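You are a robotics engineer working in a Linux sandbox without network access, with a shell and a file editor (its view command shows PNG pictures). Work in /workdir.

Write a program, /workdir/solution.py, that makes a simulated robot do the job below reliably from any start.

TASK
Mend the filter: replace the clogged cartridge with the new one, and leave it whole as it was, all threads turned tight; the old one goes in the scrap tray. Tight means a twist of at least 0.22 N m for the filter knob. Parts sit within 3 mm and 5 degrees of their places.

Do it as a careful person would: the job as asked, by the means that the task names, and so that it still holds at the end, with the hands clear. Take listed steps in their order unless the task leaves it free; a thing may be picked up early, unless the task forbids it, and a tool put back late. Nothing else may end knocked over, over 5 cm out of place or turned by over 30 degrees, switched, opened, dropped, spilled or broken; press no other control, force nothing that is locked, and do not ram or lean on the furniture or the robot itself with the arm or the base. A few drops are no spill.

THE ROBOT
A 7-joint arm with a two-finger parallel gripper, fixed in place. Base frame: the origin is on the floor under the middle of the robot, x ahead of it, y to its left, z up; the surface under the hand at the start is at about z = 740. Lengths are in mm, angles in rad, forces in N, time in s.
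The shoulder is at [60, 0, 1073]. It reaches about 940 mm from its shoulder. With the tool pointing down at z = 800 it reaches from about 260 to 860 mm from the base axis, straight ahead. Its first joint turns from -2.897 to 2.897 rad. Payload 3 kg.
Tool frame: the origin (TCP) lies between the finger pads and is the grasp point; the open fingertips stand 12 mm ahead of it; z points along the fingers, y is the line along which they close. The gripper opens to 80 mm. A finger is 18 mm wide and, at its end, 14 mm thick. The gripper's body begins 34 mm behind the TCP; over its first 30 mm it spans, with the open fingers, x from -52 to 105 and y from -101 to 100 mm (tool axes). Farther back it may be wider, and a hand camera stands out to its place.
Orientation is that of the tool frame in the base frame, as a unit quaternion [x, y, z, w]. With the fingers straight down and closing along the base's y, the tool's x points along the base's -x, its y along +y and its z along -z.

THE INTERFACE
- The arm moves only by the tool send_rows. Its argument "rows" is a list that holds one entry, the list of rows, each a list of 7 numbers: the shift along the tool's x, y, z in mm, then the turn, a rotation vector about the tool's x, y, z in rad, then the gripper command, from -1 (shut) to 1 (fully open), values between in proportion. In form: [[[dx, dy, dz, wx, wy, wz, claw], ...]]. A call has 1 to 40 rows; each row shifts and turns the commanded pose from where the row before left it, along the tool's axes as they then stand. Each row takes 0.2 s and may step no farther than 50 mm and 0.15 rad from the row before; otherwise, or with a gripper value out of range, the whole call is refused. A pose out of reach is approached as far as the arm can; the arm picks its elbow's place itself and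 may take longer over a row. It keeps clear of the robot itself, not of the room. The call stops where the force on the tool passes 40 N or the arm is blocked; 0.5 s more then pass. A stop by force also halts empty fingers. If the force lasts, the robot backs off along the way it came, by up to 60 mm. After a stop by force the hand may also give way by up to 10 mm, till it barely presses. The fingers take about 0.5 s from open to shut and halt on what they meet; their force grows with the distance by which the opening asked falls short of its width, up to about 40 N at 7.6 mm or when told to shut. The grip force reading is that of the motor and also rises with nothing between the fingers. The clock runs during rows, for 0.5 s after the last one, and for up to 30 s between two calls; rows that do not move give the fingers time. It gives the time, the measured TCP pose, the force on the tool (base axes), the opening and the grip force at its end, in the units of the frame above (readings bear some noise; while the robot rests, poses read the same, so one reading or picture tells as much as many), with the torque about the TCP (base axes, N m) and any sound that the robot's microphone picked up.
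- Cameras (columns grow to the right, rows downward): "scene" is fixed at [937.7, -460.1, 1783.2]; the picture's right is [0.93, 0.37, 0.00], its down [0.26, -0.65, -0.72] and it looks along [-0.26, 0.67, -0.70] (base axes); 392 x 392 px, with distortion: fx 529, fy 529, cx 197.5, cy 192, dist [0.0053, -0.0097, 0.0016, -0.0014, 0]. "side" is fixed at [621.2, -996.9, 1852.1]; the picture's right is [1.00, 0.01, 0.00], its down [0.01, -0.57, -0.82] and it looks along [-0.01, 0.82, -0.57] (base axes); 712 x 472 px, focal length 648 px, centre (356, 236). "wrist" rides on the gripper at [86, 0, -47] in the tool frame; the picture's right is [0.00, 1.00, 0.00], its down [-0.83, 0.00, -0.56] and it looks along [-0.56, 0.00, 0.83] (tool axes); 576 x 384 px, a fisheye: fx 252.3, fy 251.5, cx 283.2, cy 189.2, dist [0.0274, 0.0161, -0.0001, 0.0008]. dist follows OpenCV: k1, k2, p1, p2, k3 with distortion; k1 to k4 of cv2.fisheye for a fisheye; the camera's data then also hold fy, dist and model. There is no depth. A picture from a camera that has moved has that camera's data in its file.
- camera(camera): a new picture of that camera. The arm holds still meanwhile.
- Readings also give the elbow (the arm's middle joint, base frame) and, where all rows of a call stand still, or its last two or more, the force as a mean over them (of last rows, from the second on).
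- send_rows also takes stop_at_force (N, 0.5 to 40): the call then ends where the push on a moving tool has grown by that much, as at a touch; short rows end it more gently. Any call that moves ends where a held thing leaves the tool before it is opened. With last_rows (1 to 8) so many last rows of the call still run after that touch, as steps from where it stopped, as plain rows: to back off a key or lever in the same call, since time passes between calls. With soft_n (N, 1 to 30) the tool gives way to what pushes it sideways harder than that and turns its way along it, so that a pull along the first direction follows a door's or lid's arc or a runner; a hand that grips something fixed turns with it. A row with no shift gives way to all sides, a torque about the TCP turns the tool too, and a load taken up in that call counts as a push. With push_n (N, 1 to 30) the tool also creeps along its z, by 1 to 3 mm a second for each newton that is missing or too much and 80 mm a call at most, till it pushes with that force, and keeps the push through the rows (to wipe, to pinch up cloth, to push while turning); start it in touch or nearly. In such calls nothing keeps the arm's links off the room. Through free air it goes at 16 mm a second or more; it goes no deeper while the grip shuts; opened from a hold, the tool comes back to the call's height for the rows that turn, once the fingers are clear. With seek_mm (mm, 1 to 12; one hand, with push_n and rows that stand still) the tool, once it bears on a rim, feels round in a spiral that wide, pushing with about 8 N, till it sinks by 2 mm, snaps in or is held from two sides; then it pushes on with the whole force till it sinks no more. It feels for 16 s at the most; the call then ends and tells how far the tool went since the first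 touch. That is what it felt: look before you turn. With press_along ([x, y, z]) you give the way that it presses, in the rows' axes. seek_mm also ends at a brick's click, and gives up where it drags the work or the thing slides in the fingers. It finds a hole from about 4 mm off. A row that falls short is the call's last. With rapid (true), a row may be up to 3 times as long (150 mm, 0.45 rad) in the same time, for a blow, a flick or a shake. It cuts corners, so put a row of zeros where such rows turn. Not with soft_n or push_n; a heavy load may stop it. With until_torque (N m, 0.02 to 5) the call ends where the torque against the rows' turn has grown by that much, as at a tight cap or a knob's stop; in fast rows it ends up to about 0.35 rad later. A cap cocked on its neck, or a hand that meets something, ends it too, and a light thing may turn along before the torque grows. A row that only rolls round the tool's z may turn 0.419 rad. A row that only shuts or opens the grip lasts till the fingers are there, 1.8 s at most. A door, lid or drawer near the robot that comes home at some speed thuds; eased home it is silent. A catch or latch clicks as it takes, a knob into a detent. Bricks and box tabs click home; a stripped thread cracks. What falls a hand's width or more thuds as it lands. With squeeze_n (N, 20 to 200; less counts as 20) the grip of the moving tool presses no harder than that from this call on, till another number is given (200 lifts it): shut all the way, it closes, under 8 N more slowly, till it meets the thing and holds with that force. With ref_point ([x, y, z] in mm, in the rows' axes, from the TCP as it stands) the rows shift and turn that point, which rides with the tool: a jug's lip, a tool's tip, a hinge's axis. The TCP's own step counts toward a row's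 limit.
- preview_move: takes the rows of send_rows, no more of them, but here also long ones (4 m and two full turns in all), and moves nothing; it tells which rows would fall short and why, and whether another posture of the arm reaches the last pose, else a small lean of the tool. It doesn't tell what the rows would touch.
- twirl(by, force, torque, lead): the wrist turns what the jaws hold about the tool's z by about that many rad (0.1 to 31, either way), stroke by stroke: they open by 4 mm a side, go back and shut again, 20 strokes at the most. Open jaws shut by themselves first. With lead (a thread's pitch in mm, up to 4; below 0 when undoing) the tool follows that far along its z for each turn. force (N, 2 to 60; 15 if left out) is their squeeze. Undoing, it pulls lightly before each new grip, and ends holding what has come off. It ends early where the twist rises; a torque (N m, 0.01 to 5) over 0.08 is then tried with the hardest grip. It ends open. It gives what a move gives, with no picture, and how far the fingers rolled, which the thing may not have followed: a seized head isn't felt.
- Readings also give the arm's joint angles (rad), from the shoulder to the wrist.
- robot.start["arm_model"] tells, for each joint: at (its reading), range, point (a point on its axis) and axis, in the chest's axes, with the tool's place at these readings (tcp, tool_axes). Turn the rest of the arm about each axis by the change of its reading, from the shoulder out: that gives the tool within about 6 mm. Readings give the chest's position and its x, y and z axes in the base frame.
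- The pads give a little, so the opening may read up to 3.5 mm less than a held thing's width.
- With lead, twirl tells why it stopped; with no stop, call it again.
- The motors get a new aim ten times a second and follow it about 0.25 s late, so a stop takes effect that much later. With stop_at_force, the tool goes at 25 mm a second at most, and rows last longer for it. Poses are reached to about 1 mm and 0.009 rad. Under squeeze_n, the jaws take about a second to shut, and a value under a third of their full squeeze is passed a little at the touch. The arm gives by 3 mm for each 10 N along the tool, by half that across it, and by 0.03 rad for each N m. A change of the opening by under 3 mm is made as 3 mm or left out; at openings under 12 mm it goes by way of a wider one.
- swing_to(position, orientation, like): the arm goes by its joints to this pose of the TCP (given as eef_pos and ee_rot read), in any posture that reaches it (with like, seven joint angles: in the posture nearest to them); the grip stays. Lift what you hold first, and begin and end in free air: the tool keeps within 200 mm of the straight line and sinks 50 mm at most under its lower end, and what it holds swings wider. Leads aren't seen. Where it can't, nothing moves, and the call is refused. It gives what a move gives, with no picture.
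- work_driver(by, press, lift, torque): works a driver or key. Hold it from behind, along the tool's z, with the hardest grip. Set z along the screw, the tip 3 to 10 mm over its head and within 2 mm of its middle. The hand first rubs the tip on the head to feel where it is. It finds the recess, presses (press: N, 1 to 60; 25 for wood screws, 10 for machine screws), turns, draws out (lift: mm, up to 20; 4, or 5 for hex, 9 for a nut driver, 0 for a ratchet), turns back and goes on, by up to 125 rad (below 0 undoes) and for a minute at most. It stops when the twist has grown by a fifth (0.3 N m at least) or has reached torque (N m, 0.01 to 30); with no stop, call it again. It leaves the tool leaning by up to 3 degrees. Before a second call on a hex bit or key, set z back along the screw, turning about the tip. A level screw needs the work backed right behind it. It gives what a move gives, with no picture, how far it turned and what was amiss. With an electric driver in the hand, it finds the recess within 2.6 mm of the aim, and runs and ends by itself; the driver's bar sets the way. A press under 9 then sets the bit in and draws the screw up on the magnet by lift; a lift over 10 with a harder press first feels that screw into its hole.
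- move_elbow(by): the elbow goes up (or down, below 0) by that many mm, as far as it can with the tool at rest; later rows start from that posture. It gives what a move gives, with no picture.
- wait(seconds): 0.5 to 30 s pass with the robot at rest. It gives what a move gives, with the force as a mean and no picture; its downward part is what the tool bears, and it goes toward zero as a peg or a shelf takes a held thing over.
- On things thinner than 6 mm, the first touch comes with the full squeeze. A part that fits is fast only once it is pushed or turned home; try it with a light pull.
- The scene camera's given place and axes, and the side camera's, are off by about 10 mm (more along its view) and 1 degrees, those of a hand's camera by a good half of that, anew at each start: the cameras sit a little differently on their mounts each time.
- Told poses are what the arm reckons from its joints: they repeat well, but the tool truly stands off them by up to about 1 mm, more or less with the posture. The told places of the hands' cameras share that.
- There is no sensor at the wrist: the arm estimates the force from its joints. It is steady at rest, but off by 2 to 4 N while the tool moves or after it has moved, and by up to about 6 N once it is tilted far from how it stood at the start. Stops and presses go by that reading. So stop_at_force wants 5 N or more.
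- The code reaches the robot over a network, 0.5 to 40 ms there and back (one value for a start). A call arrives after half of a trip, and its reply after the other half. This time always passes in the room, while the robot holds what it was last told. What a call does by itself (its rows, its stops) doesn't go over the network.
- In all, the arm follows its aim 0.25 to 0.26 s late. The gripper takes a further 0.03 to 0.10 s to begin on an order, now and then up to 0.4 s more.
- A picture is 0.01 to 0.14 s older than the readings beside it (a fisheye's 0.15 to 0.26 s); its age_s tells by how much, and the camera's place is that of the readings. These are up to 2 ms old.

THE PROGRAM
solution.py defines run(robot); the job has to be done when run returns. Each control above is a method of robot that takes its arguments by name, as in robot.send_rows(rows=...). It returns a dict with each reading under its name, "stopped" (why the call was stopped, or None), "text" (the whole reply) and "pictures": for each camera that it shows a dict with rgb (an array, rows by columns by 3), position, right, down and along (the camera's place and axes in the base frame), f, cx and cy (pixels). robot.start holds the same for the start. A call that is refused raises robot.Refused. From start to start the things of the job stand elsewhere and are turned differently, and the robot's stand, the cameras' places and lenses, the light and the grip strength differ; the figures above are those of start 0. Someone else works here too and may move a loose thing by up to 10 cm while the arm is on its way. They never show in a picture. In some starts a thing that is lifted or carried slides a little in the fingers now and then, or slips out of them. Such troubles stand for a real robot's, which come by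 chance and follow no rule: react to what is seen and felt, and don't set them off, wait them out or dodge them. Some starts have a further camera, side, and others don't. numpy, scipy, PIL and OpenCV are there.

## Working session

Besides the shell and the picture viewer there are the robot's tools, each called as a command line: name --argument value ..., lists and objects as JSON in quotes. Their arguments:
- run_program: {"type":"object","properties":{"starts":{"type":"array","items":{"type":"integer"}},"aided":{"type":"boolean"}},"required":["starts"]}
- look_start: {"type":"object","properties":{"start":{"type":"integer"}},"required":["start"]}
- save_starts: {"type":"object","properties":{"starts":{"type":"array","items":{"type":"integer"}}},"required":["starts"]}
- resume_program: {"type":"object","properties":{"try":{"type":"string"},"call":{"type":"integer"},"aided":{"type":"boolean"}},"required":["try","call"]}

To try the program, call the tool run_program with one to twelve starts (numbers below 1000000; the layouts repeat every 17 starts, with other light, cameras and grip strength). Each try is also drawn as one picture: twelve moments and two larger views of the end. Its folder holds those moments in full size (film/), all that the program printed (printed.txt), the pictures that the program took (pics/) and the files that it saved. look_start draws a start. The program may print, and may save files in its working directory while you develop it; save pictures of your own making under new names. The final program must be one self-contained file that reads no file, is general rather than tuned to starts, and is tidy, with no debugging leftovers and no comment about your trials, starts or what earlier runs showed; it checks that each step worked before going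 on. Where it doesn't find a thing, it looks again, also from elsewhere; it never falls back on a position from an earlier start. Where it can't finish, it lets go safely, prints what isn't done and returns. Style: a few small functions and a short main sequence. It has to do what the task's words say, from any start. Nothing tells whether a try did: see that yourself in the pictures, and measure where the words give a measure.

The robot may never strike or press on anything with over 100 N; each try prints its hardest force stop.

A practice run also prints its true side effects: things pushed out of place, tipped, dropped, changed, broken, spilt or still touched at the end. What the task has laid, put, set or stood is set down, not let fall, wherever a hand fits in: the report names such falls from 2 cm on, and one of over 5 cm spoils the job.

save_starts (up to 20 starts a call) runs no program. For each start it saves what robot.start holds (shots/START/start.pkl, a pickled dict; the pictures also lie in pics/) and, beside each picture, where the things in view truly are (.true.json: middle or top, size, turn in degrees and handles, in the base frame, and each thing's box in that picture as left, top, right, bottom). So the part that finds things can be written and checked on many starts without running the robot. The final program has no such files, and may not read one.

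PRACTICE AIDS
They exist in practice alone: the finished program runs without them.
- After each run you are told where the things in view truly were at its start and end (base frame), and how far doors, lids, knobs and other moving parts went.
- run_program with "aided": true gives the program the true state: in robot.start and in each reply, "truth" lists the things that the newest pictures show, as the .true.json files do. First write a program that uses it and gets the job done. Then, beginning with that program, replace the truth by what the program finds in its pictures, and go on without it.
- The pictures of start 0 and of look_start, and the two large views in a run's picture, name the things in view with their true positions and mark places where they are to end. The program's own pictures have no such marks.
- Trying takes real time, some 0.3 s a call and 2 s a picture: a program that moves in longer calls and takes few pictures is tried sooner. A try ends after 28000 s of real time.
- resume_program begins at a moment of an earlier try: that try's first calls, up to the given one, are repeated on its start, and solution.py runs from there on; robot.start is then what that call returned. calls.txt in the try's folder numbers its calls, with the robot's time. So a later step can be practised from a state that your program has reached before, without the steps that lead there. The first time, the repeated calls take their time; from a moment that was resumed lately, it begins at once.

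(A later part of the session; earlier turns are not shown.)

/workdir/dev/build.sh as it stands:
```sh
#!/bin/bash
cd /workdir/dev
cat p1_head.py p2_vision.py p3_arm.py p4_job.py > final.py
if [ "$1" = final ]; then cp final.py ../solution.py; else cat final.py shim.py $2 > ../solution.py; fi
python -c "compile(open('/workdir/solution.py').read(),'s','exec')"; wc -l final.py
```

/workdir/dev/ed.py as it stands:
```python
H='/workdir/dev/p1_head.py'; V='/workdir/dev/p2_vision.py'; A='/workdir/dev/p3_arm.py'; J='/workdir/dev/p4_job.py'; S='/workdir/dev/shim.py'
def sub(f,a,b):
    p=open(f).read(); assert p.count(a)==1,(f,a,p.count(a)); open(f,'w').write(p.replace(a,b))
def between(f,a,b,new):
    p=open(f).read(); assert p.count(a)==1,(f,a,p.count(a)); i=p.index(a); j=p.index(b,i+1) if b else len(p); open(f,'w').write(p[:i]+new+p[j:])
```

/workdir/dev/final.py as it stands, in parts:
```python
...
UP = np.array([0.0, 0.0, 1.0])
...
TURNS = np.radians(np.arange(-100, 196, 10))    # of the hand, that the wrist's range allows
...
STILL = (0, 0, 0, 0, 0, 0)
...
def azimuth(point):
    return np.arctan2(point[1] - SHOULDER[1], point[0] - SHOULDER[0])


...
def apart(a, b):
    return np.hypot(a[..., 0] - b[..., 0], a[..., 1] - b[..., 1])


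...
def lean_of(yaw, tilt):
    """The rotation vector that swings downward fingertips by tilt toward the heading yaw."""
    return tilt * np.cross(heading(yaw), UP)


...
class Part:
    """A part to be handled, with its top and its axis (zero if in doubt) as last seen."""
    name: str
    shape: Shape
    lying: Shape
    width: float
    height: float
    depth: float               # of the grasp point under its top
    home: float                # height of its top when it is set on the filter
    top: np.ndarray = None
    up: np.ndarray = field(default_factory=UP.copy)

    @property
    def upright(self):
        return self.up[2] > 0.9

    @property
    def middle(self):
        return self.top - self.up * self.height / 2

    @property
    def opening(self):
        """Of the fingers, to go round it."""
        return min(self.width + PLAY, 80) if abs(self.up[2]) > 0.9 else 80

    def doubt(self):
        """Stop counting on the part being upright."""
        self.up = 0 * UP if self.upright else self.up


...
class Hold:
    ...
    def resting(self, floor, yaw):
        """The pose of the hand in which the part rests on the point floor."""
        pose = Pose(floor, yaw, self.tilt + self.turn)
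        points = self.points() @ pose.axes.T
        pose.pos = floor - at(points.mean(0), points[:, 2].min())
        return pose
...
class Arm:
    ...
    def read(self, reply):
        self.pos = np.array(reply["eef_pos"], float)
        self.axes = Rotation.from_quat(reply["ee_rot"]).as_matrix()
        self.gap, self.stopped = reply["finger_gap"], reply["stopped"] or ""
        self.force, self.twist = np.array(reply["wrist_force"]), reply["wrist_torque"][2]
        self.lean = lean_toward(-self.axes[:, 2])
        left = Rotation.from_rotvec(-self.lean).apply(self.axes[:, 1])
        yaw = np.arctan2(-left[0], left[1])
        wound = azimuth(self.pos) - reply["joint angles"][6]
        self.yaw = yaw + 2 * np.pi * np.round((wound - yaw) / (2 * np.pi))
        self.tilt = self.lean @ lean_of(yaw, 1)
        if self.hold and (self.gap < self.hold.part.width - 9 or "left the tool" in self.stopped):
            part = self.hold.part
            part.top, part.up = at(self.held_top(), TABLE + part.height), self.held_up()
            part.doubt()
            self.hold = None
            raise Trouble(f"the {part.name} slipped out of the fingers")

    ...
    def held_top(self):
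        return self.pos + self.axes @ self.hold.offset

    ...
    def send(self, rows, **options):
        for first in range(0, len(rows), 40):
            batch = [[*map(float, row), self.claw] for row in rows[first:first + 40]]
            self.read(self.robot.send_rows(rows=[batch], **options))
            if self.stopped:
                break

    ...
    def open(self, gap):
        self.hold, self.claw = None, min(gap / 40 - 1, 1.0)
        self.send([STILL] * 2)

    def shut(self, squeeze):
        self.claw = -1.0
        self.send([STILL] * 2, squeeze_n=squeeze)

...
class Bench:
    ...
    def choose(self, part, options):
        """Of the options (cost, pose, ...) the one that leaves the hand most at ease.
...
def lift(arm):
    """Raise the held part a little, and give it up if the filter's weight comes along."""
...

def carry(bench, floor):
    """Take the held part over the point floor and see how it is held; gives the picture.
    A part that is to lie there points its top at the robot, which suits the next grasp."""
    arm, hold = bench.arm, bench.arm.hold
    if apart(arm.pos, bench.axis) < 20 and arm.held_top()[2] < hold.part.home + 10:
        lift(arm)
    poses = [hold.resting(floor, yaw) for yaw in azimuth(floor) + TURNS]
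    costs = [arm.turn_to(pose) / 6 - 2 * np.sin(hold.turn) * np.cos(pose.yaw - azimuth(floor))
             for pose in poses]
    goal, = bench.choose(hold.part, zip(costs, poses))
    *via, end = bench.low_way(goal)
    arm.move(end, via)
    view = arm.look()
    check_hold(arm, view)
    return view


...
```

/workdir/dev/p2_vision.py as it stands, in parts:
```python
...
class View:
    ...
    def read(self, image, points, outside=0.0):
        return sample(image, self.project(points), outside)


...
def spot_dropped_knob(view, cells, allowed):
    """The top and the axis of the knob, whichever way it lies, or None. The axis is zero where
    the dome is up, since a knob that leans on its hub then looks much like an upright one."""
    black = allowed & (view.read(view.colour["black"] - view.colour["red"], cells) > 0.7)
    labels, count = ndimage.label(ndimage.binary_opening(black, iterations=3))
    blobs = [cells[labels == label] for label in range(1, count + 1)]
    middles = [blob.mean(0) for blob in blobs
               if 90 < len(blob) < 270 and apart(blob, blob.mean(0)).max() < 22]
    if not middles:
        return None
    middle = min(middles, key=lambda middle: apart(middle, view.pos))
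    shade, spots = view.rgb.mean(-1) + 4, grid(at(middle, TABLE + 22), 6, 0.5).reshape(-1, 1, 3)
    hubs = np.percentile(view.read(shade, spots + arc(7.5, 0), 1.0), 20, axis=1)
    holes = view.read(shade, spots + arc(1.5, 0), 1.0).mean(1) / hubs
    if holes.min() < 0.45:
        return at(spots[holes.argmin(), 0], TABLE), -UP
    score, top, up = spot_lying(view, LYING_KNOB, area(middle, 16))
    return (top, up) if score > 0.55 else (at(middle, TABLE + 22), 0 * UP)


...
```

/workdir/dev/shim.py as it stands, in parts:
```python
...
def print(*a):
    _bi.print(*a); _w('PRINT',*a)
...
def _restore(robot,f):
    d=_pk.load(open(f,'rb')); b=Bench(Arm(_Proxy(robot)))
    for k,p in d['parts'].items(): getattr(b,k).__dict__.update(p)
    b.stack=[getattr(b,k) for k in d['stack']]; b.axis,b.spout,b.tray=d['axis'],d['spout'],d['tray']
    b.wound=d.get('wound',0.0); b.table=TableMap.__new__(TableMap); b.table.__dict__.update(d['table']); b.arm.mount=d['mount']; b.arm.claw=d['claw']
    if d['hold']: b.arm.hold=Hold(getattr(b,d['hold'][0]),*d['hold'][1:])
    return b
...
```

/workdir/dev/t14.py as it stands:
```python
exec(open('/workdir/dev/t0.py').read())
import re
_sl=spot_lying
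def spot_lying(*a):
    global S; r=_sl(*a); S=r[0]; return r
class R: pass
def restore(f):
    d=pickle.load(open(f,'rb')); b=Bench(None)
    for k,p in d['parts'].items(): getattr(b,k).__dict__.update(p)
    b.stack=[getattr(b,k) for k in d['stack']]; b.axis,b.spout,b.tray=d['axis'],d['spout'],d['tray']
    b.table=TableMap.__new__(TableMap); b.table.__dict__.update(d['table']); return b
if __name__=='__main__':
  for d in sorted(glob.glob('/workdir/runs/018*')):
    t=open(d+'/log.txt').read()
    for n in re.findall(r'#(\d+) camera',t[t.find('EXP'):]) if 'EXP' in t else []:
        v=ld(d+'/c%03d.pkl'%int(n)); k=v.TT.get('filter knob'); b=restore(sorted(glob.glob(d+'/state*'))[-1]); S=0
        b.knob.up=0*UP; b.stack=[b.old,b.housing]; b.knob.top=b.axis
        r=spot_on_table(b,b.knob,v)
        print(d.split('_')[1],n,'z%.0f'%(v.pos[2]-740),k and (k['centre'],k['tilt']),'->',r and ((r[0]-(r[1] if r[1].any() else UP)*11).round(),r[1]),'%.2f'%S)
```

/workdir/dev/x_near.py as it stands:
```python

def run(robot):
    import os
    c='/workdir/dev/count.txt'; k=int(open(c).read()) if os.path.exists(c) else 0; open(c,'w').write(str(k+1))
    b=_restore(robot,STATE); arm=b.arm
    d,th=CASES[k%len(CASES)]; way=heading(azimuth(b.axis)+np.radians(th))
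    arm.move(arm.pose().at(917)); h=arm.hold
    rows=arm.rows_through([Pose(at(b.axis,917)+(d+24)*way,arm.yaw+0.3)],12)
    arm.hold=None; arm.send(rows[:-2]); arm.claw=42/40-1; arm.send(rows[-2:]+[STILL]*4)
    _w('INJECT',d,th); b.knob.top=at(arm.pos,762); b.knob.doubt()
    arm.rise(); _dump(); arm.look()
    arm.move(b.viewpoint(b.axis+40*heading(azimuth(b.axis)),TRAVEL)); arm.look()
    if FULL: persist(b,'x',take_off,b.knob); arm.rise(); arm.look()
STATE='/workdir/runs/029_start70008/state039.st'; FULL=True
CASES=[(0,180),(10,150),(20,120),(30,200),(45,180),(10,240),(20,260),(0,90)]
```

View /workdir/dev/v.png

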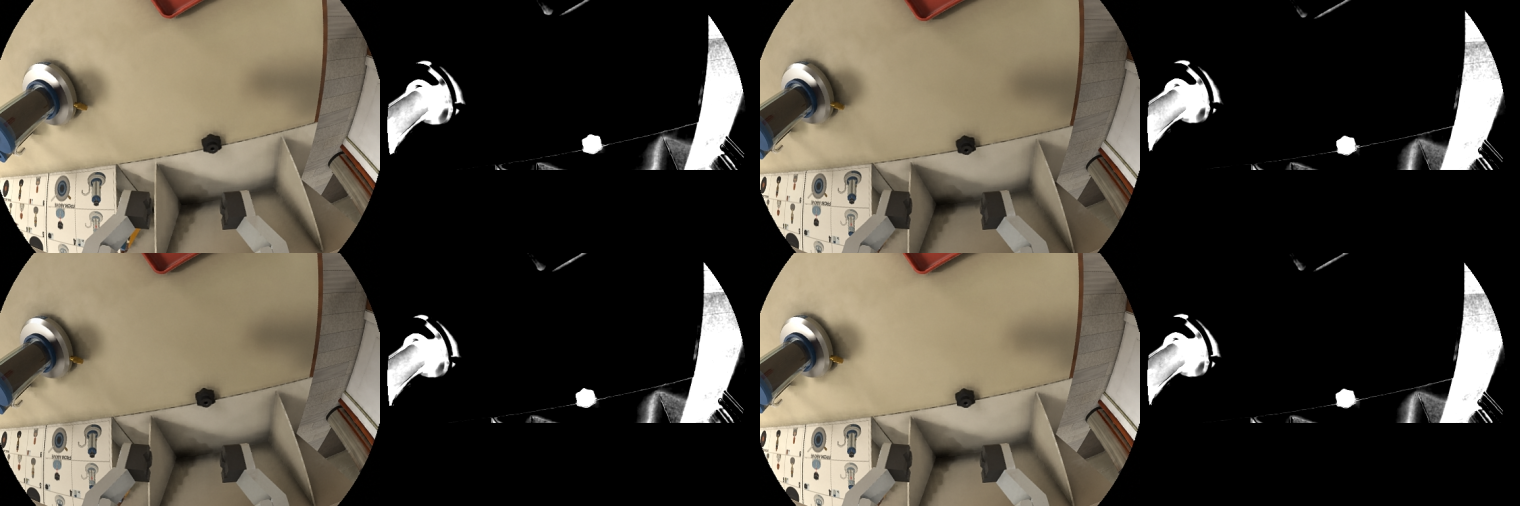

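```bash
cd /workdir/dev && python - <<'E'
exec(open('ed.py').read())
sub(V,'if 90 < len(blob) < 270 and apart(blob, blob.mean(0)).max() < 22]','if 90 < len(blob) < 340 and apart(blob, blob.mean(0)).max() < 26]')
E
./build.sh dev x_near.py; python t33.py | tail -14; echo 6 > count.txt
```

```text
1380 final.py
/workdir/runs/029_start70007/c184.pkl [372. 528. 883.] [270.6 603.1 762. ]
/workdir/runs/029_start70007/c188.pkl [372. 528. 883.] [669.2 315.7 762. ]
/workdir/runs/029_start70007/c258.pkl [372. 528. 883.] [282.3 588.7 762. ]
/workdir/runs/029_start70007/c268.pkl [372. 528. 883.] [275.4 640.6 762. ]
/workdir/runs/029_start70007/c276.pkl [372. 528. 883.] [271.  601.8 762. ]
/workdir/runs/029_start70007/c294.pkl [372. 528. 883.] [282.3 586.9 762. ]
/workdir/runs/029_start70007/c304.pkl [372. 528. 883.] [273.5 642.3 762. ]
/workdir/runs/029_start70007/c318.pkl [372. 528. 883.] [283.2 587.3 762. ]
/workdir/runs/029_start70007/c328.pkl [372. 528. 883.] [273.1 641.9 762. ]
/workdir/runs/029_start70007/c344.pkl [372. 528. 883.] [283.9 586.9 762. ]
/workdir/runs/029_start70007/c354.pkl [372. 528. 883.] [273.9 641.8 762. ]
/workdir/runs/029_start70007/c368.pkl [372. 528. 883.] [282.7 588.  762. ]
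/workdir/runs/029_start70007/c378.pkl [372. 528. 883.] [273.8 641.8 762. ]
Counter({(False, 'none', 'none'): 268, (True, 'ok', 'ok'): 130, (True, 'none', 'none'): 129, (False, 'FALSE', 'none'): 25, (False, 'FALSE', 'FALSE'): 22, (True, 'FALSE', 'none'): 11, (True, 'FALSE', 'FALSE'): 2, (True, 'FALSE', 'ok'): 1})
```

resume_program --try "029_start70008" --call 39 --aided true

```text
start 70008: the program ran to its end; ended at 289 s after 26 calls; force stops 0; side effects: none; picture: runs/046_start70008/film.png
truly, at the start (base frame, mm): cartridge middle [648.0, -582.0, 789.0], turned 177.0 degrees; clear filter housing middle [610.0, -435.0, 818.0], turned -90.0 degrees; filter knob middle [610.0, -435.0, 883.0], turned -90.0 degrees; clogged cartridge middle [610.0, -435.0, 813.0], turned -90.0 degrees; scrap tray top [508.0, -151.0, 744.0], turned -74.0 degrees
truly, at the end (base frame, mm): cartridge middle [648.0, -582.0, 789.0], turned 177.0 degrees; clear filter housing middle [610.0, -435.0, 818.0], turned -90.0 degrees; filter knob middle [463.0, -524.0, 751.0], turned -49.0 degrees; clogged cartridge middle [610.0, -435.0, 813.0], turned -90.0 degrees; scrap tray top [508.0, -151.0, 744.0], turned -74.0 degrees; filter base middle [612.0, -444.0, 813.0], turned -90.0 degrees; torch canister middle [600.0, -730.0, 775.0], turned -90.0 degrees; torch basket middle [595.0, -820.0, 775.0], turned -90.0 degrees
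```

```bash
cd /workdir/dev && ./build.sh dev && awk 'length>100' final.py | wc -l
```

```text
1380 final.py
0
```

run_program --starts '[70007,70011,70012,70013,70014,70015,70016,70017,70018,70019,70020,70021]' --aided true

```text
start 70007: the program ran to its end; ended at 890 s after 251 calls; force stops 0; side effects: none; picture: runs/047_start70007/film.png
truly, at the start (base frame, mm): cartridge middle [588.0, 543.0, 789.0], turned 37.0 degrees; clear filter housing middle [385.0, 548.0, 818.0], turned -45.0 degrees; filter knob middle [385.0, 548.0, 883.0], turned -45.0 degrees; clogged cartridge middle [385.0, 548.0, 813.0], turned -45.0 degrees; scrap tray top [144.0, 606.0, 744.0], turned -21.0 degrees; torch canister middle [587.0, 332.0, 775.0], turned -45.0 degrees; torch basket middle [647.0, 265.0, 775.0], turned -45.0 degrees; bamboo stem middle [686.0, 191.0, 785.0], turned -45.0 degrees; rattan collar middle [735.0, 247.0, 748.0], turned -45.0 degrees; filter base middle [393.0, 543.0, 813.0], turned -45.0 degrees
truly, at the end (base frame, mm): cartridge middle [385.0, 548.0, 813.0], turned 21.0 degrees; clear filter housing middle [385.0, 548.0, 818.0], turned -54.0 degrees; filter knob middle [386.0, 548.0, 883.0], turned 157.0 degrees; clogged cartridge middle [148.0, 610.0, 793.0], turned -42.0 degrees; scrap tray top [144.0, 606.0, 744.0], turned -21.0 degrees; scrap tray middle [144.0, 606.0, 752.0], turned -21.0 degrees; filter base middle [394.0, 543.0, 813.0], turned -44.0 degrees
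Trying to take the knob off: the knob slipped out of the fingers
Trying to take the knob off: the knob slipped out of the fingers
Trying to take the knob off: the knob slipped out of the fingers
The filter has its new cartridge and is closed tight; the old one is in the tray.

start 70011: the program ran to its end; ended at 714 s after 194 calls; force stops 0; side effects: none; picture: runs/047_start70011/film.png
truly, at the start (base frame, mm): cartridge middle [817.0, 85.0, 789.0], turned -148.0 degrees; clear filter housing middle [739.0, 265.0, 818.0], turned -45.0 degrees; filter knob middle [739.0, 265.0, 883.0], turned -45.0 degrees; clogged cartridge middle [739.0, 265.0, 813.0], turned -45.0 degrees; scrap tray top [491.0, 385.0, 744.0], turned -29.0 degrees; scrap tray middle [491.0, 385.0, 752.0], turned -29.0 degrees; filter base middle [747.0, 260.0, 813.0], turned -45.0 degrees
truly, at the end (base frame, mm): cartridge middle [739.0, 265.0, 813.0], turned -144.0 degrees; clear filter housing middle [739.0, 264.0, 818.0], turned -45.0 degrees; filter knob middle [739.0, 265.0, 883.0], turned -78.0 degrees; clogged cartridge middle [494.0, 390.0, 793.0], turned -45.0 degrees; scrap tray top [491.0, 385.0, 744.0], turned -29.0 degrees; scrap tray middle [491.0, 385.0, 752.0], turned -29.0 degrees; filter base middle [746.0, 260.0, 813.0], turned -46.0 degrees; syrup caddy leaflet middle [758.0, 651.0, 873.0], turned 135.0 degrees
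The filter has its new cartridge and is closed tight; the old one is in the tray.

start 70012: the program ran to its end; ended at 709 s after 187 calls; force stops 0; side effects: none; picture: runs/047_start70012/film.png
truly, at the start (base frame, mm): cartridge middle [741.0, 55.0, 789.0], turned 23.0 degrees; clear filter housing middle [774.0, 230.0, 818.0], turned -45.0 degrees; filter knob middle [774.0, 230.0, 883.0], turned -45.0 degrees; clogged cartridge middle [774.0, 230.0, 813.0], turned -45.0 degrees; scrap tray top [596.0, 343.0, 744.0], turned -16.0 degrees; scrap tray middle [596.0, 343.0, 752.0], turned -16.0 degrees
truly, at the end (base frame, mm): cartridge middle [775.0, 230.0, 813.0], turned 25.0 degrees; clear filter housing middle [775.0, 230.0, 818.0], turned -45.0 degrees; filter knob middle [774.0, 230.0, 883.0], turned -62.0 degrees; clogged cartridge middle [600.0, 346.0, 793.0], turned -41.0 degrees; scrap tray top [596.0, 343.0, 744.0], turned -16.0 degrees; scrap tray middle [596.0, 343.0, 752.0], turned -16.0 degrees; filter base middle [782.0, 225.0, 813.0], turned -45.0 degrees; syrup caddy leaflet middle [793.0, 616.0, 873.0], turned 135.0 degrees
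The filter has its new cartridge and is closed tight; the old one is in the tray.

start 70013: the program ran to its end; ended at 710 s after 184 calls; force stops 0; side effects: none; picture: runs/047_start70013/film.png
truly, at the start (base frame, mm): cartridge middle [782.0, 172.0, 789.0], turned -85.0 degrees; clear filter housing middle [704.0, 301.0, 818.0], turned -45.0 degrees; filter knob middle [704.0, 301.0, 883.0], turned -45.0 degrees; clogged cartridge middle [704.0, 301.0, 813.0], turned -45.0 degrees; scrap tray top [555.0, 544.0, 744.0], turned -35.0 degrees
truly, at the end (base frame, mm): cartridge middle [704.0, 300.0, 813.0], turned -84.0 degrees; clear filter housing middle [704.0, 301.0, 818.0], turned -45.0 degrees; filter knob middle [704.0, 301.0, 883.0], turned -59.0 degrees; clogged cartridge middle [554.0, 551.0, 793.0], turned -43.0 degrees; scrap tray top [555.0, 544.0, 744.0], turned -35.0 degrees; scrap tray middle [555.0, 544.0, 752.0], turned -35.0 degrees; syrup caddy leaflet middle [722.0, 687.0, 873.0], turned 135.0 degrees; filter base middle [711.0, 295.0, 813.0], turned -46.0 degrees
The filter has its new cartridge and is closed tight; the old one is in the tray.

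start 70014: the program ran to its end; ended at 706 s after 178 calls; force stops 0; side effects: none; picture: runs/047_start70014/film.png
truly, at the start (base frame, mm): cartridge middle [914.0, 79.0, 789.0], turned -120.0 degrees; clear filter housing middle [810.0, 194.0, 818.0], turned -45.0 degrees; filter knob middle [810.0, 194.0, 883.0], turned -45.0 degrees; clogged cartridge middle [810.0, 194.0, 813.0], turned -45.0 degrees; scrap tray top [653.0, 317.0, 744.0], turned -34.0 degrees
truly, at the end (base frame, mm): cartridge middle [809.0, 195.0, 813.0], turned -121.0 degrees; clear filter housing middle [810.0, 195.0, 818.0], turned -44.0 degrees; filter knob middle [809.0, 196.0, 883.0], turned -57.0 degrees; clogged cartridge middle [652.0, 315.0, 793.0], turned -41.0 degrees; scrap tray top [653.0, 317.0, 744.0], turned -34.0 degrees; scrap tray middle [653.0, 317.0, 752.0], turned -34.0 degrees; filter base middle [817.0, 191.0, 813.0], turned -45.0 degrees; syrup caddy leaflet middle [828.0, 581.0, 873.0], turned 135.0 degrees
The filter has its new cartridge and is closed tight; the old one is in the tray.

start 70015: the program ran to its end; ended at 689 s after 190 calls; force stops 0; side effects: none; picture: runs/047_start70015/film.png
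truly, at the start (base frame, mm): cartridge middle [491.0, 289.0, 789.0], turned -33.0 degrees; clear filter housing middle [633.0, 300.0, 818.0], turned -45.0 degrees; filter knob middle [633.0, 300.0, 883.0], turned -45.0 degrees; clogged cartridge middle [633.0, 300.0, 813.0], turned -45.0 degrees; scrap tray top [423.0, 449.0, 744.0], turned -65.0 degrees
truly, at the end (base frame, mm): cartridge middle [633.0, 301.0, 813.0], turned -41.0 degrees; clear filter housing middle [634.0, 301.0, 818.0], turned -36.0 degrees; filter knob middle [633.0, 301.0, 883.0], turned -137.0 degrees; clogged cartridge middle [424.0, 453.0, 793.0], turned -41.0 degrees; scrap tray top [423.0, 449.0, 744.0], turned -65.0 degrees; scrap tray middle [423.0, 449.0, 752.0], turned -65.0 degrees; filter base middle [641.0, 295.0, 813.0], turned -46.0 degrees; syrup caddy leaflet middle [652.0, 687.0, 873.0], turned 135.0 degrees
The filter has its new cartridge and is closed tight; the old one is in the tray.

start 70016: the program ran to its end; ended at 707 s after 186 calls; force stops 0; side effects: none; picture: runs/047_start70016/film.png
truly, at the start (base frame, mm): cartridge middle [866.0, 98.0, 789.0], turned -3.0 degrees; clear filter housing middle [704.0, 230.0, 818.0], turned -45.0 degrees; filter knob middle [704.0, 230.0, 883.0], turned -45.0 degrees; clogged cartridge middle [704.0, 230.0, 813.0], turned -45.0 degrees; scrap tray top [579.0, 478.0, 744.0], turned -72.0 degrees
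truly, at the end (base frame, mm): cartridge middle [703.0, 231.0, 813.0], turned -3.0 degrees; clear filter housing middle [703.0, 230.0, 818.0], turned -46.0 degrees; filter knob middle [703.0, 230.0, 883.0], turned -74.0 degrees; clogged cartridge middle [582.0, 481.0, 793.0], turned -23.0 degrees; scrap tray top [579.0, 478.0, 744.0], turned -72.0 degrees; scrap tray middle [579.0, 478.0, 752.0], turned -72.0 degrees; syrup caddy leaflet middle [722.0, 616.0, 873.0], turned 135.0 degrees; filter base middle [711.0, 225.0, 813.0], turned -47.0 degrees; syrup pump middle [750.0, 820.0, 819.0], turned 135.0 degrees; filter leaflet middle [961.0, 374.0, 873.0], turned -45.0 degrees
The filter has its new cartridge and is closed tight; the old one is in the tray.

start 70017: the program ran to its end; ended at 681 s after 177 calls; force stops 0; side effects: none; picture: runs/047_start70017/film.png
truly, at the start (base frame, mm): cartridge middle [663.0, 149.0, 789.0], turned 57.0 degrees; clear filter housing middle [633.0, 301.0, 818.0], turned -45.0 degrees; filter knob middle [633.0, 301.0, 883.0], turned -45.0 degrees; clogged cartridge middle [633.0, 301.0, 813.0], turned -45.0 degrees; scrap tray top [508.0, 506.0, 744.0], turned -38.0 degrees; scrap tray middle [508.0, 506.0, 752.0], turned -38.0 degrees
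truly, at the end (base frame, mm): cartridge middle [632.0, 301.0, 813.0], turned 66.0 degrees; clear filter housing middle [633.0, 301.0, 818.0], turned -47.0 degrees; filter knob middle [633.0, 300.0, 883.0], turned -54.0 degrees; clogged cartridge middle [507.0, 513.0, 793.0], turned -44.0 degrees; scrap tray top [508.0, 506.0, 744.0], turned -38.0 degrees; scrap tray middle [508.0, 506.0, 752.0], turned -38.0 degrees; syrup caddy leaflet middle [651.0, 687.0, 873.0], turned 135.0 degrees; filter base middle [640.0, 295.0, 813.0], turned -44.0 degrees; filter leaflet middle [890.0, 445.0, 873.0], turned -45.0 degrees; syrup pump middle [679.0, 891.0, 819.0], turned 135.0 degrees
The filter has its new cartridge and is closed tight; the old one is in the tray.

start 70018: the program ran to its end; ended at 700 s after 187 calls; force stops 0; side effects: none; picture: runs/047_start70018/film.png
truly, at the start (base frame, mm): cartridge middle [654.0, 268.0, 789.0], turned -110.0 degrees; clear filter housing middle [527.0, 406.0, 818.0], turned -45.0 degrees; filter knob middle [527.0, 406.0, 883.0], turned -45.0 degrees; clogged cartridge middle [527.0, 406.0, 813.0], turned -45.0 degrees; scrap tray top [299.0, 520.0, 744.0], turned -31.0 degrees
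truly, at the end (base frame, mm): cartridge middle [526.0, 406.0, 813.0], turned -104.0 degrees; clear filter housing middle [527.0, 405.0, 818.0], turned -56.0 degrees; filter knob middle [527.0, 406.0, 883.0], turned -48.0 degrees; clogged cartridge middle [298.0, 525.0, 793.0], turned -41.0 degrees; scrap tray top [299.0, 520.0, 744.0], turned -31.0 degrees; scrap tray middle [299.0, 520.0, 752.0], turned -31.0 degrees; filter base middle [535.0, 401.0, 813.0], turned -46.0 degrees; syrup caddy leaflet middle [546.0, 793.0, 873.0], turned 135.0 degrees
The filter has its new cartridge and is closed tight; the old one is in the tray.

start 70019: the program ran to its end; ended at 721 s after 183 calls; force stops 0; side effects: none; picture: runs/047_start70019/film.png
truly, at the start (base frame, mm): cartridge middle [745.0, 26.0, 789.0], turned 167.0 degrees; clear filter housing middle [739.0, 265.0, 818.0], turned -45.0 degrees; filter knob middle [739.0, 265.0, 883.0], turned -45.0 degrees; clogged cartridge middle [739.0, 265.0, 813.0], turned -45.0 degrees; scrap tray top [500.0, 340.0, 744.0], turned -38.0 degrees
truly, at the end (base frame, mm): cartridge middle [739.0, 266.0, 813.0], turned 166.0 degrees; clear filter housing middle [738.0, 266.0, 818.0], turned -57.0 degrees; filter knob middle [739.0, 266.0, 883.0], turned -61.0 degrees; clogged cartridge middle [499.0, 348.0, 793.0], turned -38.0 degrees; scrap tray top [500.0, 340.0, 744.0], turned -38.0 degrees; scrap tray middle [500.0, 340.0, 752.0], turned -38.0 degrees; filter base middle [746.0, 261.0, 813.0], turned -46.0 degrees; syrup caddy leaflet middle [758.0, 651.0, 873.0], turned 135.0 degrees
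The filter has its new cartridge and is closed tight; the old one is in the tray.

start 70020: the program ran to its end; ended at 797 s after 218 calls; force stops 0; side effects: none; picture: runs/047_start70020/film.png
truly, at the start (base frame, mm): cartridge middle [550.0, 683.0, 789.0], turned -31.0 degrees; clear filter housing middle [385.0, 610.0, 818.0], turned 0.0 degrees; filter knob middle [385.0, 610.0, 883.0], turned 0.0 degrees; clogged cartridge middle [385.0, 610.0, 813.0], turned 0.0 degrees; scrap tray top [99.0, 563.0, 744.0], turned -23.0 degrees
truly, at the end (base frame, mm): cartridge middle [383.0, 611.0, 813.0], turned -22.0 degrees; clear filter housing middle [384.0, 611.0, 818.0], turned -2.0 degrees; filter knob middle [384.0, 610.0, 883.0], turned -39.0 degrees; clogged cartridge middle [96.0, 568.0, 793.0], turned 4.0 degrees; scrap tray top [99.0, 563.0, 744.0], turned -23.0 degrees; scrap tray middle [99.0, 563.0, 752.0], turned -23.0 degrees; syrup caddy leaflet middle [125.0, 896.0, 873.0], turned -180.0 degrees; filter base middle [393.0, 612.0, 813.0], turned -1.0 degrees
Trying to screw the knob on: the knob slipped out of the fingers
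The filter has its new cartridge and is closed tight; the old one is in the tray.

start 70021: the program ran to its end; ended at 743 s after 211 calls; force stops 0; side effects: none; picture: runs/047_start70021/film.png
truly, at the start (base frame, mm): cartridge middle [870.0, 131.0, 789.0], turned 92.0 degrees; clear filter housing middle [774.0, 230.0, 818.0], turned -45.0 degrees; filter knob middle [774.0, 230.0, 883.0], turned -45.0 degrees; clogged cartridge middle [774.0, 230.0, 813.0], turned -45.0 degrees; scrap tray top [556.0, 360.0, 744.0], turned -51.0 degrees; scrap tray middle [556.0, 360.0, 752.0], turned -51.0 degrees
truly, at the end (base frame, mm): cartridge middle [771.0, 228.0, 813.0], turned 86.0 degrees; clear filter housing middle [771.0, 228.0, 818.0], turned -48.0 degrees; filter knob middle [771.0, 228.0, 883.0], turned -75.0 degrees; clogged cartridge middle [553.0, 364.0, 793.0], turned -33.0 degrees; scrap tray top [556.0, 360.0, 744.0], turned -51.0 degrees; scrap tray middle [556.0, 360.0, 752.0], turned -51.0 degrees; filter base middle [778.0, 222.0, 813.0], turned -48.0 degrees; syrup caddy leaflet middle [793.0, 616.0, 873.0], turned 135.0 degrees
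The filter has its new cartridge and is closed tight; the old one is in the tray.
```

```bash
cd /workdir/dev && python sum.py 047 | cut -c1-220 | grep -v '^   tak-' ; python - <<'E'
exec(open('ed.py').read())
sub(H,'''    up: np.ndarray = field(default_factory=UP.copy)
''','''    up: np.ndarray = field(default_factory=UP.copy)
    spin: float = 0.0          # by which the hand has turned it
''')
sub(H,'''        self.up = 0 * UP if self.upright else self.up
''','''        self.up, self.spin = 0 * UP if self.upright else self.up, 0.0
''')
sub(A,'''        self.yaw = yaw + 2 * np.pi * np.round((wound - yaw) / (2 * np.pi))
        self.tilt = self.lean @ lean_of(yaw, 1)
''','''        yaw += 2 * np.pi * np.round((wound - yaw) / (2 * np.pi))
        if self.hold:
            self.hold.part.spin += yaw - self.yaw
        self.yaw, self.tilt = yaw, self.lean @ lean_of(yaw, 1)
''')
between(J,'def carry(','    *via, end','''def carry(bench, floor):
    """Take the held part over the point floor and see how it is held; gives the picture. It stays
    turned as it first was if it can, and one that is to lie there points its top at the robot."""
    arm, hold = bench.arm, bench.arm.hold
    if apart(arm.pos, bench.axis) < 20 and arm.held_top()[2] < hold.part.home + 10:
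        lift(arm)
    unturned, yaws = arm.yaw - hold.part.spin, azimuth(floor) + TURNS
    yaws = np.r_[yaws, np.clip(unturned, yaws[0], yaws[-1])]
    costs = np.abs(yaws - unturned) / 5 - 2 * np.sin(hold.turn) * np.cos(yaws - azimuth(floor))
    goal, = bench.choose(hold.part, zip(costs, (hold.resting(floor, yaw) for yaw in yaws)))
''')
E
./build.sh dev; awk 'length>100' final.py
```

```text
047_start70007 real 984 s, cpu 17 twists [0.44, 0.52]
   #41 send 36r [-165.5   26.3  138. ] c-1.00  t249.8 [385.6, 484.6, 906.2] F [-0.1, 0.4, -1.2] Tz 0.02 gap 9.8 STOP stopped in row 11: the held thing left the tool heard: thud
  PRINT Trying to take the knob off: the knob slipped out of the fingers
   >> grasp . knob Hold(knob [ 4.6  0.  14.9] tilt -155 turn 100)
   >> grasp . knob Hold(knob [ 5.2  0.  -3. ] tilt -60 turn 10)
   #80 send 28r [-63.2  -0.6  53.4] c-1.00 {'stop_at_force': 7} t353.4 [436.8, 385.1, 798.0] F [0.3, -0.9, -3.2] Tz 0.03 gap 17.4 STOP stopped in row 10: the held thing left the tool
  PRINT Trying to take the knob off: the knob slipped out of the fingers
   >> make_room . knob
   >> grasp . knob Hold(knob [ 5.2 -0.  -3. ] tilt -60 turn 10)
   #98 send 24r [ 52.4  53.8 -56.3] c-1.00  t395.8 [453.2, 319.0, 822.0] F [0.6, -0.4, -3.8] Tz -0.14 gap 14.6 STOP stopped in row 17: the held thing left the tool
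  PRINT Trying to take the knob off: the knob slipped out of the fingers
   >> make_room . knob
   >> right_knob . knob
047_start70011 real 882 s, cpu 9 twists [0.07, 0.36, 0.13, 0.28, 0.66]
047_start70012 real 819 s, cpu 10 twists [0.28, 0.58]
047_start70013 real 838 s, cpu 9 twists [0.28, 0.25, 0.45, 0.55]
047_start70014 real 818 s, cpu 10 twists [0.28, 0.55]
047_start70015 real 866 s, cpu 9 twists [0.27, 0.16, 0.46, 0.52]
047_start70016 real 878 s, cpu 9 twists [0.32, 0.25, 0.38, 0.51]
047_start70017 real 812 s, cpu 9 twists [0.3, 0.55]
047_start70018 real 868 s, cpu 9 twists [0.27, 0.29, 0.43, 0.56]
047_start70019 real 864 s, cpu 9 twists [0.46, 0.42]
047_start70020 real 986 s, cpu 11 twists [0.44, 0.02, 0.04, 0.35, 0.42]
   #146 send 37r [-142.4   96.4 -160.6] c-1.00  t486.9 [387.5, 503.7, 834.3] F [-1.2, -1.8, -1.1] Tz -0.07 gap 20.2 STOP stopped in row 16: the held thing left the tool
  PRINT Trying to screw the knob on: the knob slipped out of the fingers
   >> right_knob . knob
047_start70021 real 899 s, cpu 9 twists [0.29, 0.27, 0.43, 0.3, 0.4, 0.26, 0.38, 0.22, 0.44, 0.68]
1383 final.py
```

```bash
cd /workdir/dev && awk '/>> screw_down/,0' ../runs/047_start70020/log.txt | grep -v -E 'choose|spot_' | cut -c1-190; awk '/>> screw_down/,0' ../runs/047_start70019/log.txt | grep -v -E 'choose|spot_' | cut -c1-190
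```

```text
>> screw_down .
  #178 send 2r [0. 0. 0.] c0.48  t557.8 [385.0, 610.0, 1008.3] F [-1.8, -1.0, -1.1] Tz -0.02 gap 58.8  
  #179 send 12r [-0.3  0.1 58.3] c0.48 {'stop_at_force': 7} t560.8 [385.3, 610.4, 949.6] F [-2.1, -0.5, -0.6] Tz 0.04 gap 58.8  
  #180 send 4r [ 0.2  0.2 -0.4] c0.48  t562.1 [385.3, 610.3, 949.5] F [-2.0, -0.4, -0.9] Tz 0.03 gap 58.8  
  #181 camera wrist
     TRUE N[384.0, 610.0, 813.0] y-20.0 t0 H[385.0, 610.0, 818.0] y-1.0 t0 K[385.0, 610.0, 889.0] y-10.0 t0 O[96.0, 568.0, 793.0] y4.0 t0 T[99.0, 563.0, 752.0] y-23.0 t0
  #182 send 4r [ 0.3  0.1 20.5] c0.48  t563.5 [384.8, 609.9, 929.3] F [-1.5, -1.4, -1.7] Tz 0.11 gap 58.8  
  #183 send 12r [-0.3 -0.2 35.3] c0.48 {'stop_at_force': 7} t566.5 [385.2, 609.7, 894.3] F [-2.1, -0.8, 0.3] Tz 0.09 gap 58.8  
  #184 twir {'force': 30, 'by': 14, 'lead': 1.0, 'torque': 0.15} t623.6 [384.9, 610.2, 892.5] F [-1.7, -0.2, -1.2] Tz 0.07 gap 54.8  fingers rolled: 13.998 | strokes: 6
  #185 twir {'force': 30, 'by': 14, 'lead': 1.0, 'torque': 0.15} t689.6 [384.9, 609.9, 890.3] F [-2.0, -1.2, -0.4] Tz -0.05 gap 54.8  fingers rolled: 13.998 | strokes: 6
  #186 twir {'force': 30, 'by': 14, 'lead': 1.0, 'torque': 0.15} t742.9 [385.4, 609.7, 888.6] F [-1.3, -1.0, -1.9] Tz -0.11 gap 55.0 STOP the twist at the wrist rose to the torque asked for 
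>> tighten .
  #187 send 2r [0. 0. 0.] c0.48  t744.0 [385.4, 609.7, 888.6] F [-1.3, -1.0, -1.9] Tz -0.09 gap 59.0  
  #188 send 7r [   2.6   -0.8 -119.4] c0.48  t746.0 [384.4, 610.2, 1007.8] F [-1.5, 0.7, -1.2] Tz 0.01 gap 59.0  
  #189 send 13r [ 0.2 -0.6 -0.2] c0.48  t749.1 [386.0, 610.4, 1008.1] F [-2.3, -0.9, -2.1] Tz -0.05 gap 59.0  
  #190 send 13r [ 0.7  0.7 64.1] c0.48 {'stop_at_force': 7} t752.2 [385.0, 610.2, 944.2] F [-1.9, -1.9, -1.3] Tz -0.03 gap 59.0  
  #191 send 4r [ 0.1 -0.1  0.2] c0.48  t753.6 [385.0, 610.1, 944.3] F [-2.0, -1.9, -1.0] Tz -0.18 gap 59.0  
  #192 camera wrist
     TRUE N[384.0, 610.0, 813.0] y-21.0 t0 H[385.0, 610.0, 818.0] y-1.0 t0 K[385.0, 610.0, 883.0] y-19.0 t0 O[96.0, 568.0, 793.0] y4.0 t0 T[99.0, 563.0, 752.0] y-23.0 t0
  #193 send 4r [-0.2  0.  21.3] c0.48  t755.0 [384.9, 609.8, 922.4] F [-1.8, -0.6, 0.8] Tz -0.01 gap 59.0  
  #194 send 4r [-0.6  0.2 -0.6] c0.48  t756.3 [385.3, 610.7, 923.6] F [-3.2, -0.4, 0.4] Tz -0.12 gap 59.0  
  #195 send 12r [ 0.3  0.1 35.6] c0.48 {'stop_at_force': 7} t759.2 [384.4, 610.5, 886.8] F [-1.2, -0.6, -0.1] Tz -0.21 gap 59.0  
  #196 send 2r [0. 0. 0.] c-1.00 {'squeeze_n': 200} t760.9 [384.2, 610.2, 886.4] F [-3.1, -4.6, -1.1] Tz -0.13 gap 37.5  
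  #197 send 11r [ 0.  0. 10.] c-1.00  t763.6 [384.3, 610.3, 886.4] F [-5.6, -9.2, 15.8] Tz 0.31 gap 37.5  
  #198 send 2r [  0.   0. -10.] c-1.00  t765.3 [384.3, 610.3, 886.4] F [-1.9, -1.2, -0.7] Tz 0.3 gap 37.5  
  #199 send 2r [0. 0. 0.] c0.48  t767.2 [384.7, 610.8, 887.2] F [-1.0, -1.6, -1.2] Tz -0.13 gap 59.5  
  #200 send 2r [0. 0. 0.] c-1.00 {'squeeze_n': 200} t768.3 [384.6, 610.9, 887.3] F [-1.8, -1.4, -1.2] Tz -0.31 gap 36.5  
  #201 send 11r [ 0.  0. 10.] c-1.00  t771.0 [385.1, 611.5, 886.8] F [-5.2, -5.2, 16.0] Tz 0.13 gap 35.8  
  #202 send 2r [  0.   0. -10.] c-1.00  t772.0 [385.1, 611.5, 886.8] F [-2.1, 1.6, -0.8] Tz 0.06 gap 35.8  
  #203 send 2r [0. 0. 0.] c0.48  t773.1 [384.9, 610.6, 887.0] F [-2.1, -1.9, 0.4] Tz 0.11 gap 58.8  
  #204 send 2r [0. 0. 0.] c-1.00 {'squeeze_n': 200} t774.2 [384.4, 610.9, 886.9] F [-3.8, 0.7, 0.1] Tz -0.06 gap 36.0  
  #205 send 11r [ 0.  0. 10.] c-1.00  t777.0 [384.6, 611.0, 886.9] F [-7.0, -7.8, 18.5] Tz 0.1 gap 36.0  
  #206 send 2r [  0.   0. -10.] c-1.00  t777.9 [384.6, 611.0, 886.9] F [-2.1, -1.1, -1.2] Tz 0.22 gap 36.0  
  #207 send 2r [0. 0. 0.] c0.48  t779.0 [384.6, 611.0, 886.9] F [-1.4, -1.0, -1.5] Tz 0.06 gap 59.0  
  #208 send 2r [0. 0. 0.] c-1.00 {'squeeze_n': 200} t780.7 [384.7, 611.0, 886.9] F [-1.5, -0.9, -1.1] Tz 0.12 gap 36.0  
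  #209 send 11r [ 0.  0. 10.] c-1.00  t783.4 [384.8, 611.0, 886.8] F [-5.1, -9.3, 17.5] Tz 0.36 gap 36.0  
  #210 send 2r [  0.   0. -10.] c-1.00  t784.3 [384.8, 611.1, 886.8] F [-1.4, -0.9, -0.4] Tz 0.31 gap 35.8  
  #211 send 2r [0. 0. 0.] c0.48  t785.5 [384.9, 611.0, 886.8] F [-0.9, -0.7, -0.6] Tz 0.01 gap 58.8  
  #212 send 2r [0. 0. 0.] c-1.00 {'squeeze_n': 200} t786.6 [384.9, 611.1, 886.8] F [-0.8, -1.1, 0.5] Tz 0.1 gap 36.0  
  #213 send 11r [ 0.  0. 10.] c-1.00  t789.3 [384.9, 611.1, 886.8] F [-5.0, -10.0, 17.5] Tz 0.43 gap 36.0  
  #214 send 2r [  0.   0. -10.] c-1.00  t790.3 [385.0, 611.0, 886.8] F [-3.8, -0.3, -0.3] Tz 0.12 gap 36.0  
  #215 send 2r [0. 0. 0.] c0.48  t791.4 [384.9, 611.1, 886.8] F [-1.1, -0.4, -0.8] Tz 0.01 gap 59.0  
>> scrap . clogged cartridge
  #216 send 8r [  -0.7   -0.1 -121.2] c0.48  t793.5 [384.4, 610.3, 1008.2] F [-1.1, -0.5, -1.1] Tz -0.01 gap 59.0  
  #217 send 13r [184.4 217.7  -0.8] c0.48  t796.7 [91.7, 571.4, 1008.7] F [-3.0, -0.5, -0.3] Tz 0.01 gap 59.0  
  #218 camera wrist
     TRUE N[383.0, 611.0, 813.0] y-22.0 t0 H[384.0, 611.0, 818.0] y-2.0 t0 K[384.0, 610.0, 883.0] y-39.0 t0 O[96.0, 568.0, 793.0] y4.0 t0 T[99.0, 563.0, 752.0] y-23.0 t0
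>> free_hand .
PRINT The filter has its new cartridge and is closed tight; the old one is in the tray.
real 986 s, cpu 11
>> screw_down .
  #154 send 2r [0. 0. 0.] c0.48  t510.2 [739.4, 264.9, 1008.1] F [0.0, -0.8, -1.0] Tz -0.01 gap 58.9  
  #155 send 12r [ 0.6  1.3 58.1] c0.48 {'stop_at_force': 7} t513.1 [738.9, 266.3, 950.9] F [-1.3, -0.8, -0.2] Tz 0.04 gap 58.9  
  #156 send 4r [ 0.6 -0.3  0.9] c0.48  t514.5 [738.9, 266.2, 950.1] F [-1.1, 0.0, -0.3] Tz 0.0 gap 58.9  
  #157 camera wrist
     TRUE N[740.0, 265.0, 813.0] y167.0 t0 H[738.0, 265.0, 818.0] y-56.0 t0 K[739.0, 265.0, 889.0] y-42.0 t0 O[499.0, 348.0, 793.0] y-38.0 t0 T[500.0, 340.0, 752.0] y-38.0 t0
  #158 send 4r [ 0.9 -0.2 21.1] c0.48  t515.9 [737.5, 265.1, 928.6] F [-0.3, -0.6, -1.1] Tz 0.01 gap 58.9  
  #159 send 4r [-0.8  0.2 -0.4] c0.48  t517.3 [738.2, 265.6, 929.0] F [-0.6, -1.7, -0.7] Tz -0.04 gap 58.9  
  #160 send 12r [-0.   0.1 35. ] c0.48 {'stop_at_force': 7} t520.2 [738.6, 265.8, 894.2] F [0.7, -0.6, 1.2] Tz -0.01 gap 58.9  
  #161 twir {'force': 30, 'by': 14, 'lead': 1.0, 'torque': 0.15} t575.0 [738.9, 264.9, 892.2] F [-0.3, 0.1, -0.6] Tz -0.03 gap 56.8  fingers rolled: 13.998 | strokes: 6
  #162 twir {'force': 30, 'by': 14, 'lead': 1.0, 'torque': 0.15} t637.0 [738.9, 265.1, 889.6] F [0.1, -1.4, -0.7] Tz -0.17 gap 56.3  fingers rolled: 13.998 | strokes: 6
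  #163 twir {'force': 30, 'by': 14, 'lead': 1.0, 'torque': 0.15} t687.2 [738.6, 264.6, 888.3] F [0.8, -1.0, 0.2] Tz 0.04 gap 55.1 STOP the twist at the wrist rose to the torque asked for fin
>> tighten .
  #164 send 2r [0. 0. 0.] c0.48  t688.1 [738.6, 264.6, 888.3] F [0.8, -1.0, 0.1] Tz 0.02 gap 59.1  
  #165 send 7r [   1.2   -1.7 -119.7] c0.48  t690.1 [738.1, 264.5, 1007.6] F [-0.2, -1.3, -0.8] Tz 0.01 gap 59.1  
  #166 send 14r [-0.9  0.5 -0.4] c0.48  t693.4 [738.6, 266.3, 1008.0] F [0.0, -2.0, 0.2] Tz 0.02 gap 59.1  
  #167 send 13r [ 0.5 -0.5 64. ] c0.48 {'stop_at_force': 7} t696.6 [738.7, 266.3, 944.0] F [0.1, -1.8, 0.9] Tz 0.15 gap 59.1  
  #168 send 4r [ 0.7 -0.5  0. ] c0.48  t697.9 [738.6, 266.3, 944.0] F [0.0, -1.7, 0.3] Tz 0.14 gap 59.1  
  #169 camera wrist
     TRUE N[740.0, 265.0, 813.0] y168.0 t0 H[738.0, 265.0, 818.0] y-55.0 t0 K[739.0, 265.0, 883.0] y-51.0 t0 O[499.0, 348.0, 793.0] y-38.0 t0 T[500.0, 340.0, 752.0] y-38.0 t0
  #170 send 4r [ 0.7 -0.6 21. ] c0.48  t699.4 [737.6, 264.7, 923.2] F [0.9, -1.7, -0.2] Tz -0.07 gap 59.1  
  #171 send 4r [-0.9  0.5  0.2] c0.48  t700.7 [738.9, 265.4, 922.7] F [1.3, -1.5, -0.2] Tz -0.03 gap 59.1  
  #172 send 12r [ 0.5  0.4 34.7] c0.48 {'stop_at_force': 7} t703.6 [738.7, 265.5, 888.7] F [-0.2, -1.3, 1.5] Tz 0.05 gap 59.1  
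  #173 send 2r [0. 0. 0.] c-1.00 {'squeeze_n': 200} t704.8 [739.1, 264.8, 888.0] F [2.3, -2.6, 1.1] Tz 0.09 gap 35.8  
  #174 send 11r [ 0.  0. 10.] c-1.00  t707.5 [739.2, 264.9, 888.0] F [-5.1, -6.1, 17.1] Tz 0.47 gap 35.8  
  #175 send 2r [  0.   0. -10.] c-1.00  t708.5 [739.1, 264.9, 888.0] F [1.2, -3.9, 0.8] Tz 0.2 gap 35.8  
  #176 send 2r [0. 0. 0.] c0.48  t709.6 [738.1, 266.2, 887.8] F [0.4, -1.1, -0.7] Tz 0.01 gap 58.8  
  #177 send 2r [0. 0. 0.] c-1.00 {'squeeze_n': 200} t710.7 [738.5, 264.6, 887.8] F [-0.7, -3.4, -0.9] Tz -0.01 gap 35.8  
  #178 send 11r [ 0.  0. 10.] c-1.00  t713.5 [738.3, 266.2, 887.8] F [-8.3, -5.7, 16.4] Tz 0.37 gap 35.8  
  #179 send 2r [  0.   0. -10.] c-1.00  t714.4 [738.3, 266.2, 887.8] F [-1.6, -3.0, 0.5] Tz 0.24 gap 35.8  
  #180 send 2r [0. 0. 0.] c0.48  t715.5 [738.3, 266.1, 887.9] F [-0.4, -2.0, -0.1] Tz -0.05 gap 58.8  
>> scrap . clogged cartridge
  #181 send 8r [  -0.3    0.3 -120.1] c0.48  t717.7 [738.6, 266.4, 1007.9] F [-0.2, -1.8, 0.0] Tz -0.07 gap 58.8  
  #182 send 12r [186.2 171.5   0. ] c0.48  t720.6 [497.7, 352.6, 1008.0] F [0.4, -0.8, 0.4] Tz -0.08 gap 58.8  
  #183 camera wrist
     TRUE N[739.0, 266.0, 813.0] y166.0 t0 H[738.0, 266.0, 818.0] y-57.0 t0 K[739.0, 266.0, 883.0] y-61.0 t0 O[499.0, 348.0, 793.0] y-38.0 t0 T[500.0, 340.0, 752.0] y-38.0 t0
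>> free_hand .
PRINT The filter has its new cartridge and is closed tight; the old one is in the tray.
real 864 s, cpu 9
```

```bash
cd /workdir/dev && ls ../runs/047_start70020/*.st | tail -4; cat > x_tw.py <<'E'

def run(robot):
    b=_restore(robot,'/workdir/runs/047_start70020/state186.st'); arm=b.arm; arm.claw=59/40-1
    def many(n=8):
        out=[]
        for _ in range(n): arm.send([STILL]); out.append(arm.twist)
        return np.array(out)
    print(robot.wait(seconds=2)['text'])
    print('open',many())
    for _ in range(6):
        arm.shut(200)
        arm.send([(0, 0, 2, 0, 0, 0)] * 5 + [(0, 0, 0, 0, 0, 0.025)] * 4 + [STILL] * 2)
        h=many()
        arm.send([(0, 0, -5, 0, 0, 0)] * 2)
        arm.open(59); o=many()
        r=arm.robot.camera(camera='wrist')
        print('held',h,'%.2f'%h.mean(),'open',o,'%.2f'%o.mean(),[t.get('yaw') for t in r['truth'] if t['name'] in('filter knob','filter base','clear filter housing')],'%.1f'%np.degrees(arm.yaw))
E
./build.sh dev x_tw.py
```

```text
../runs/047_start70020/state177.st
../runs/047_start70020/state186.st
../runs/047_start70020/state215.st
../runs/047_start70020/state218.st
1383 final.py
```

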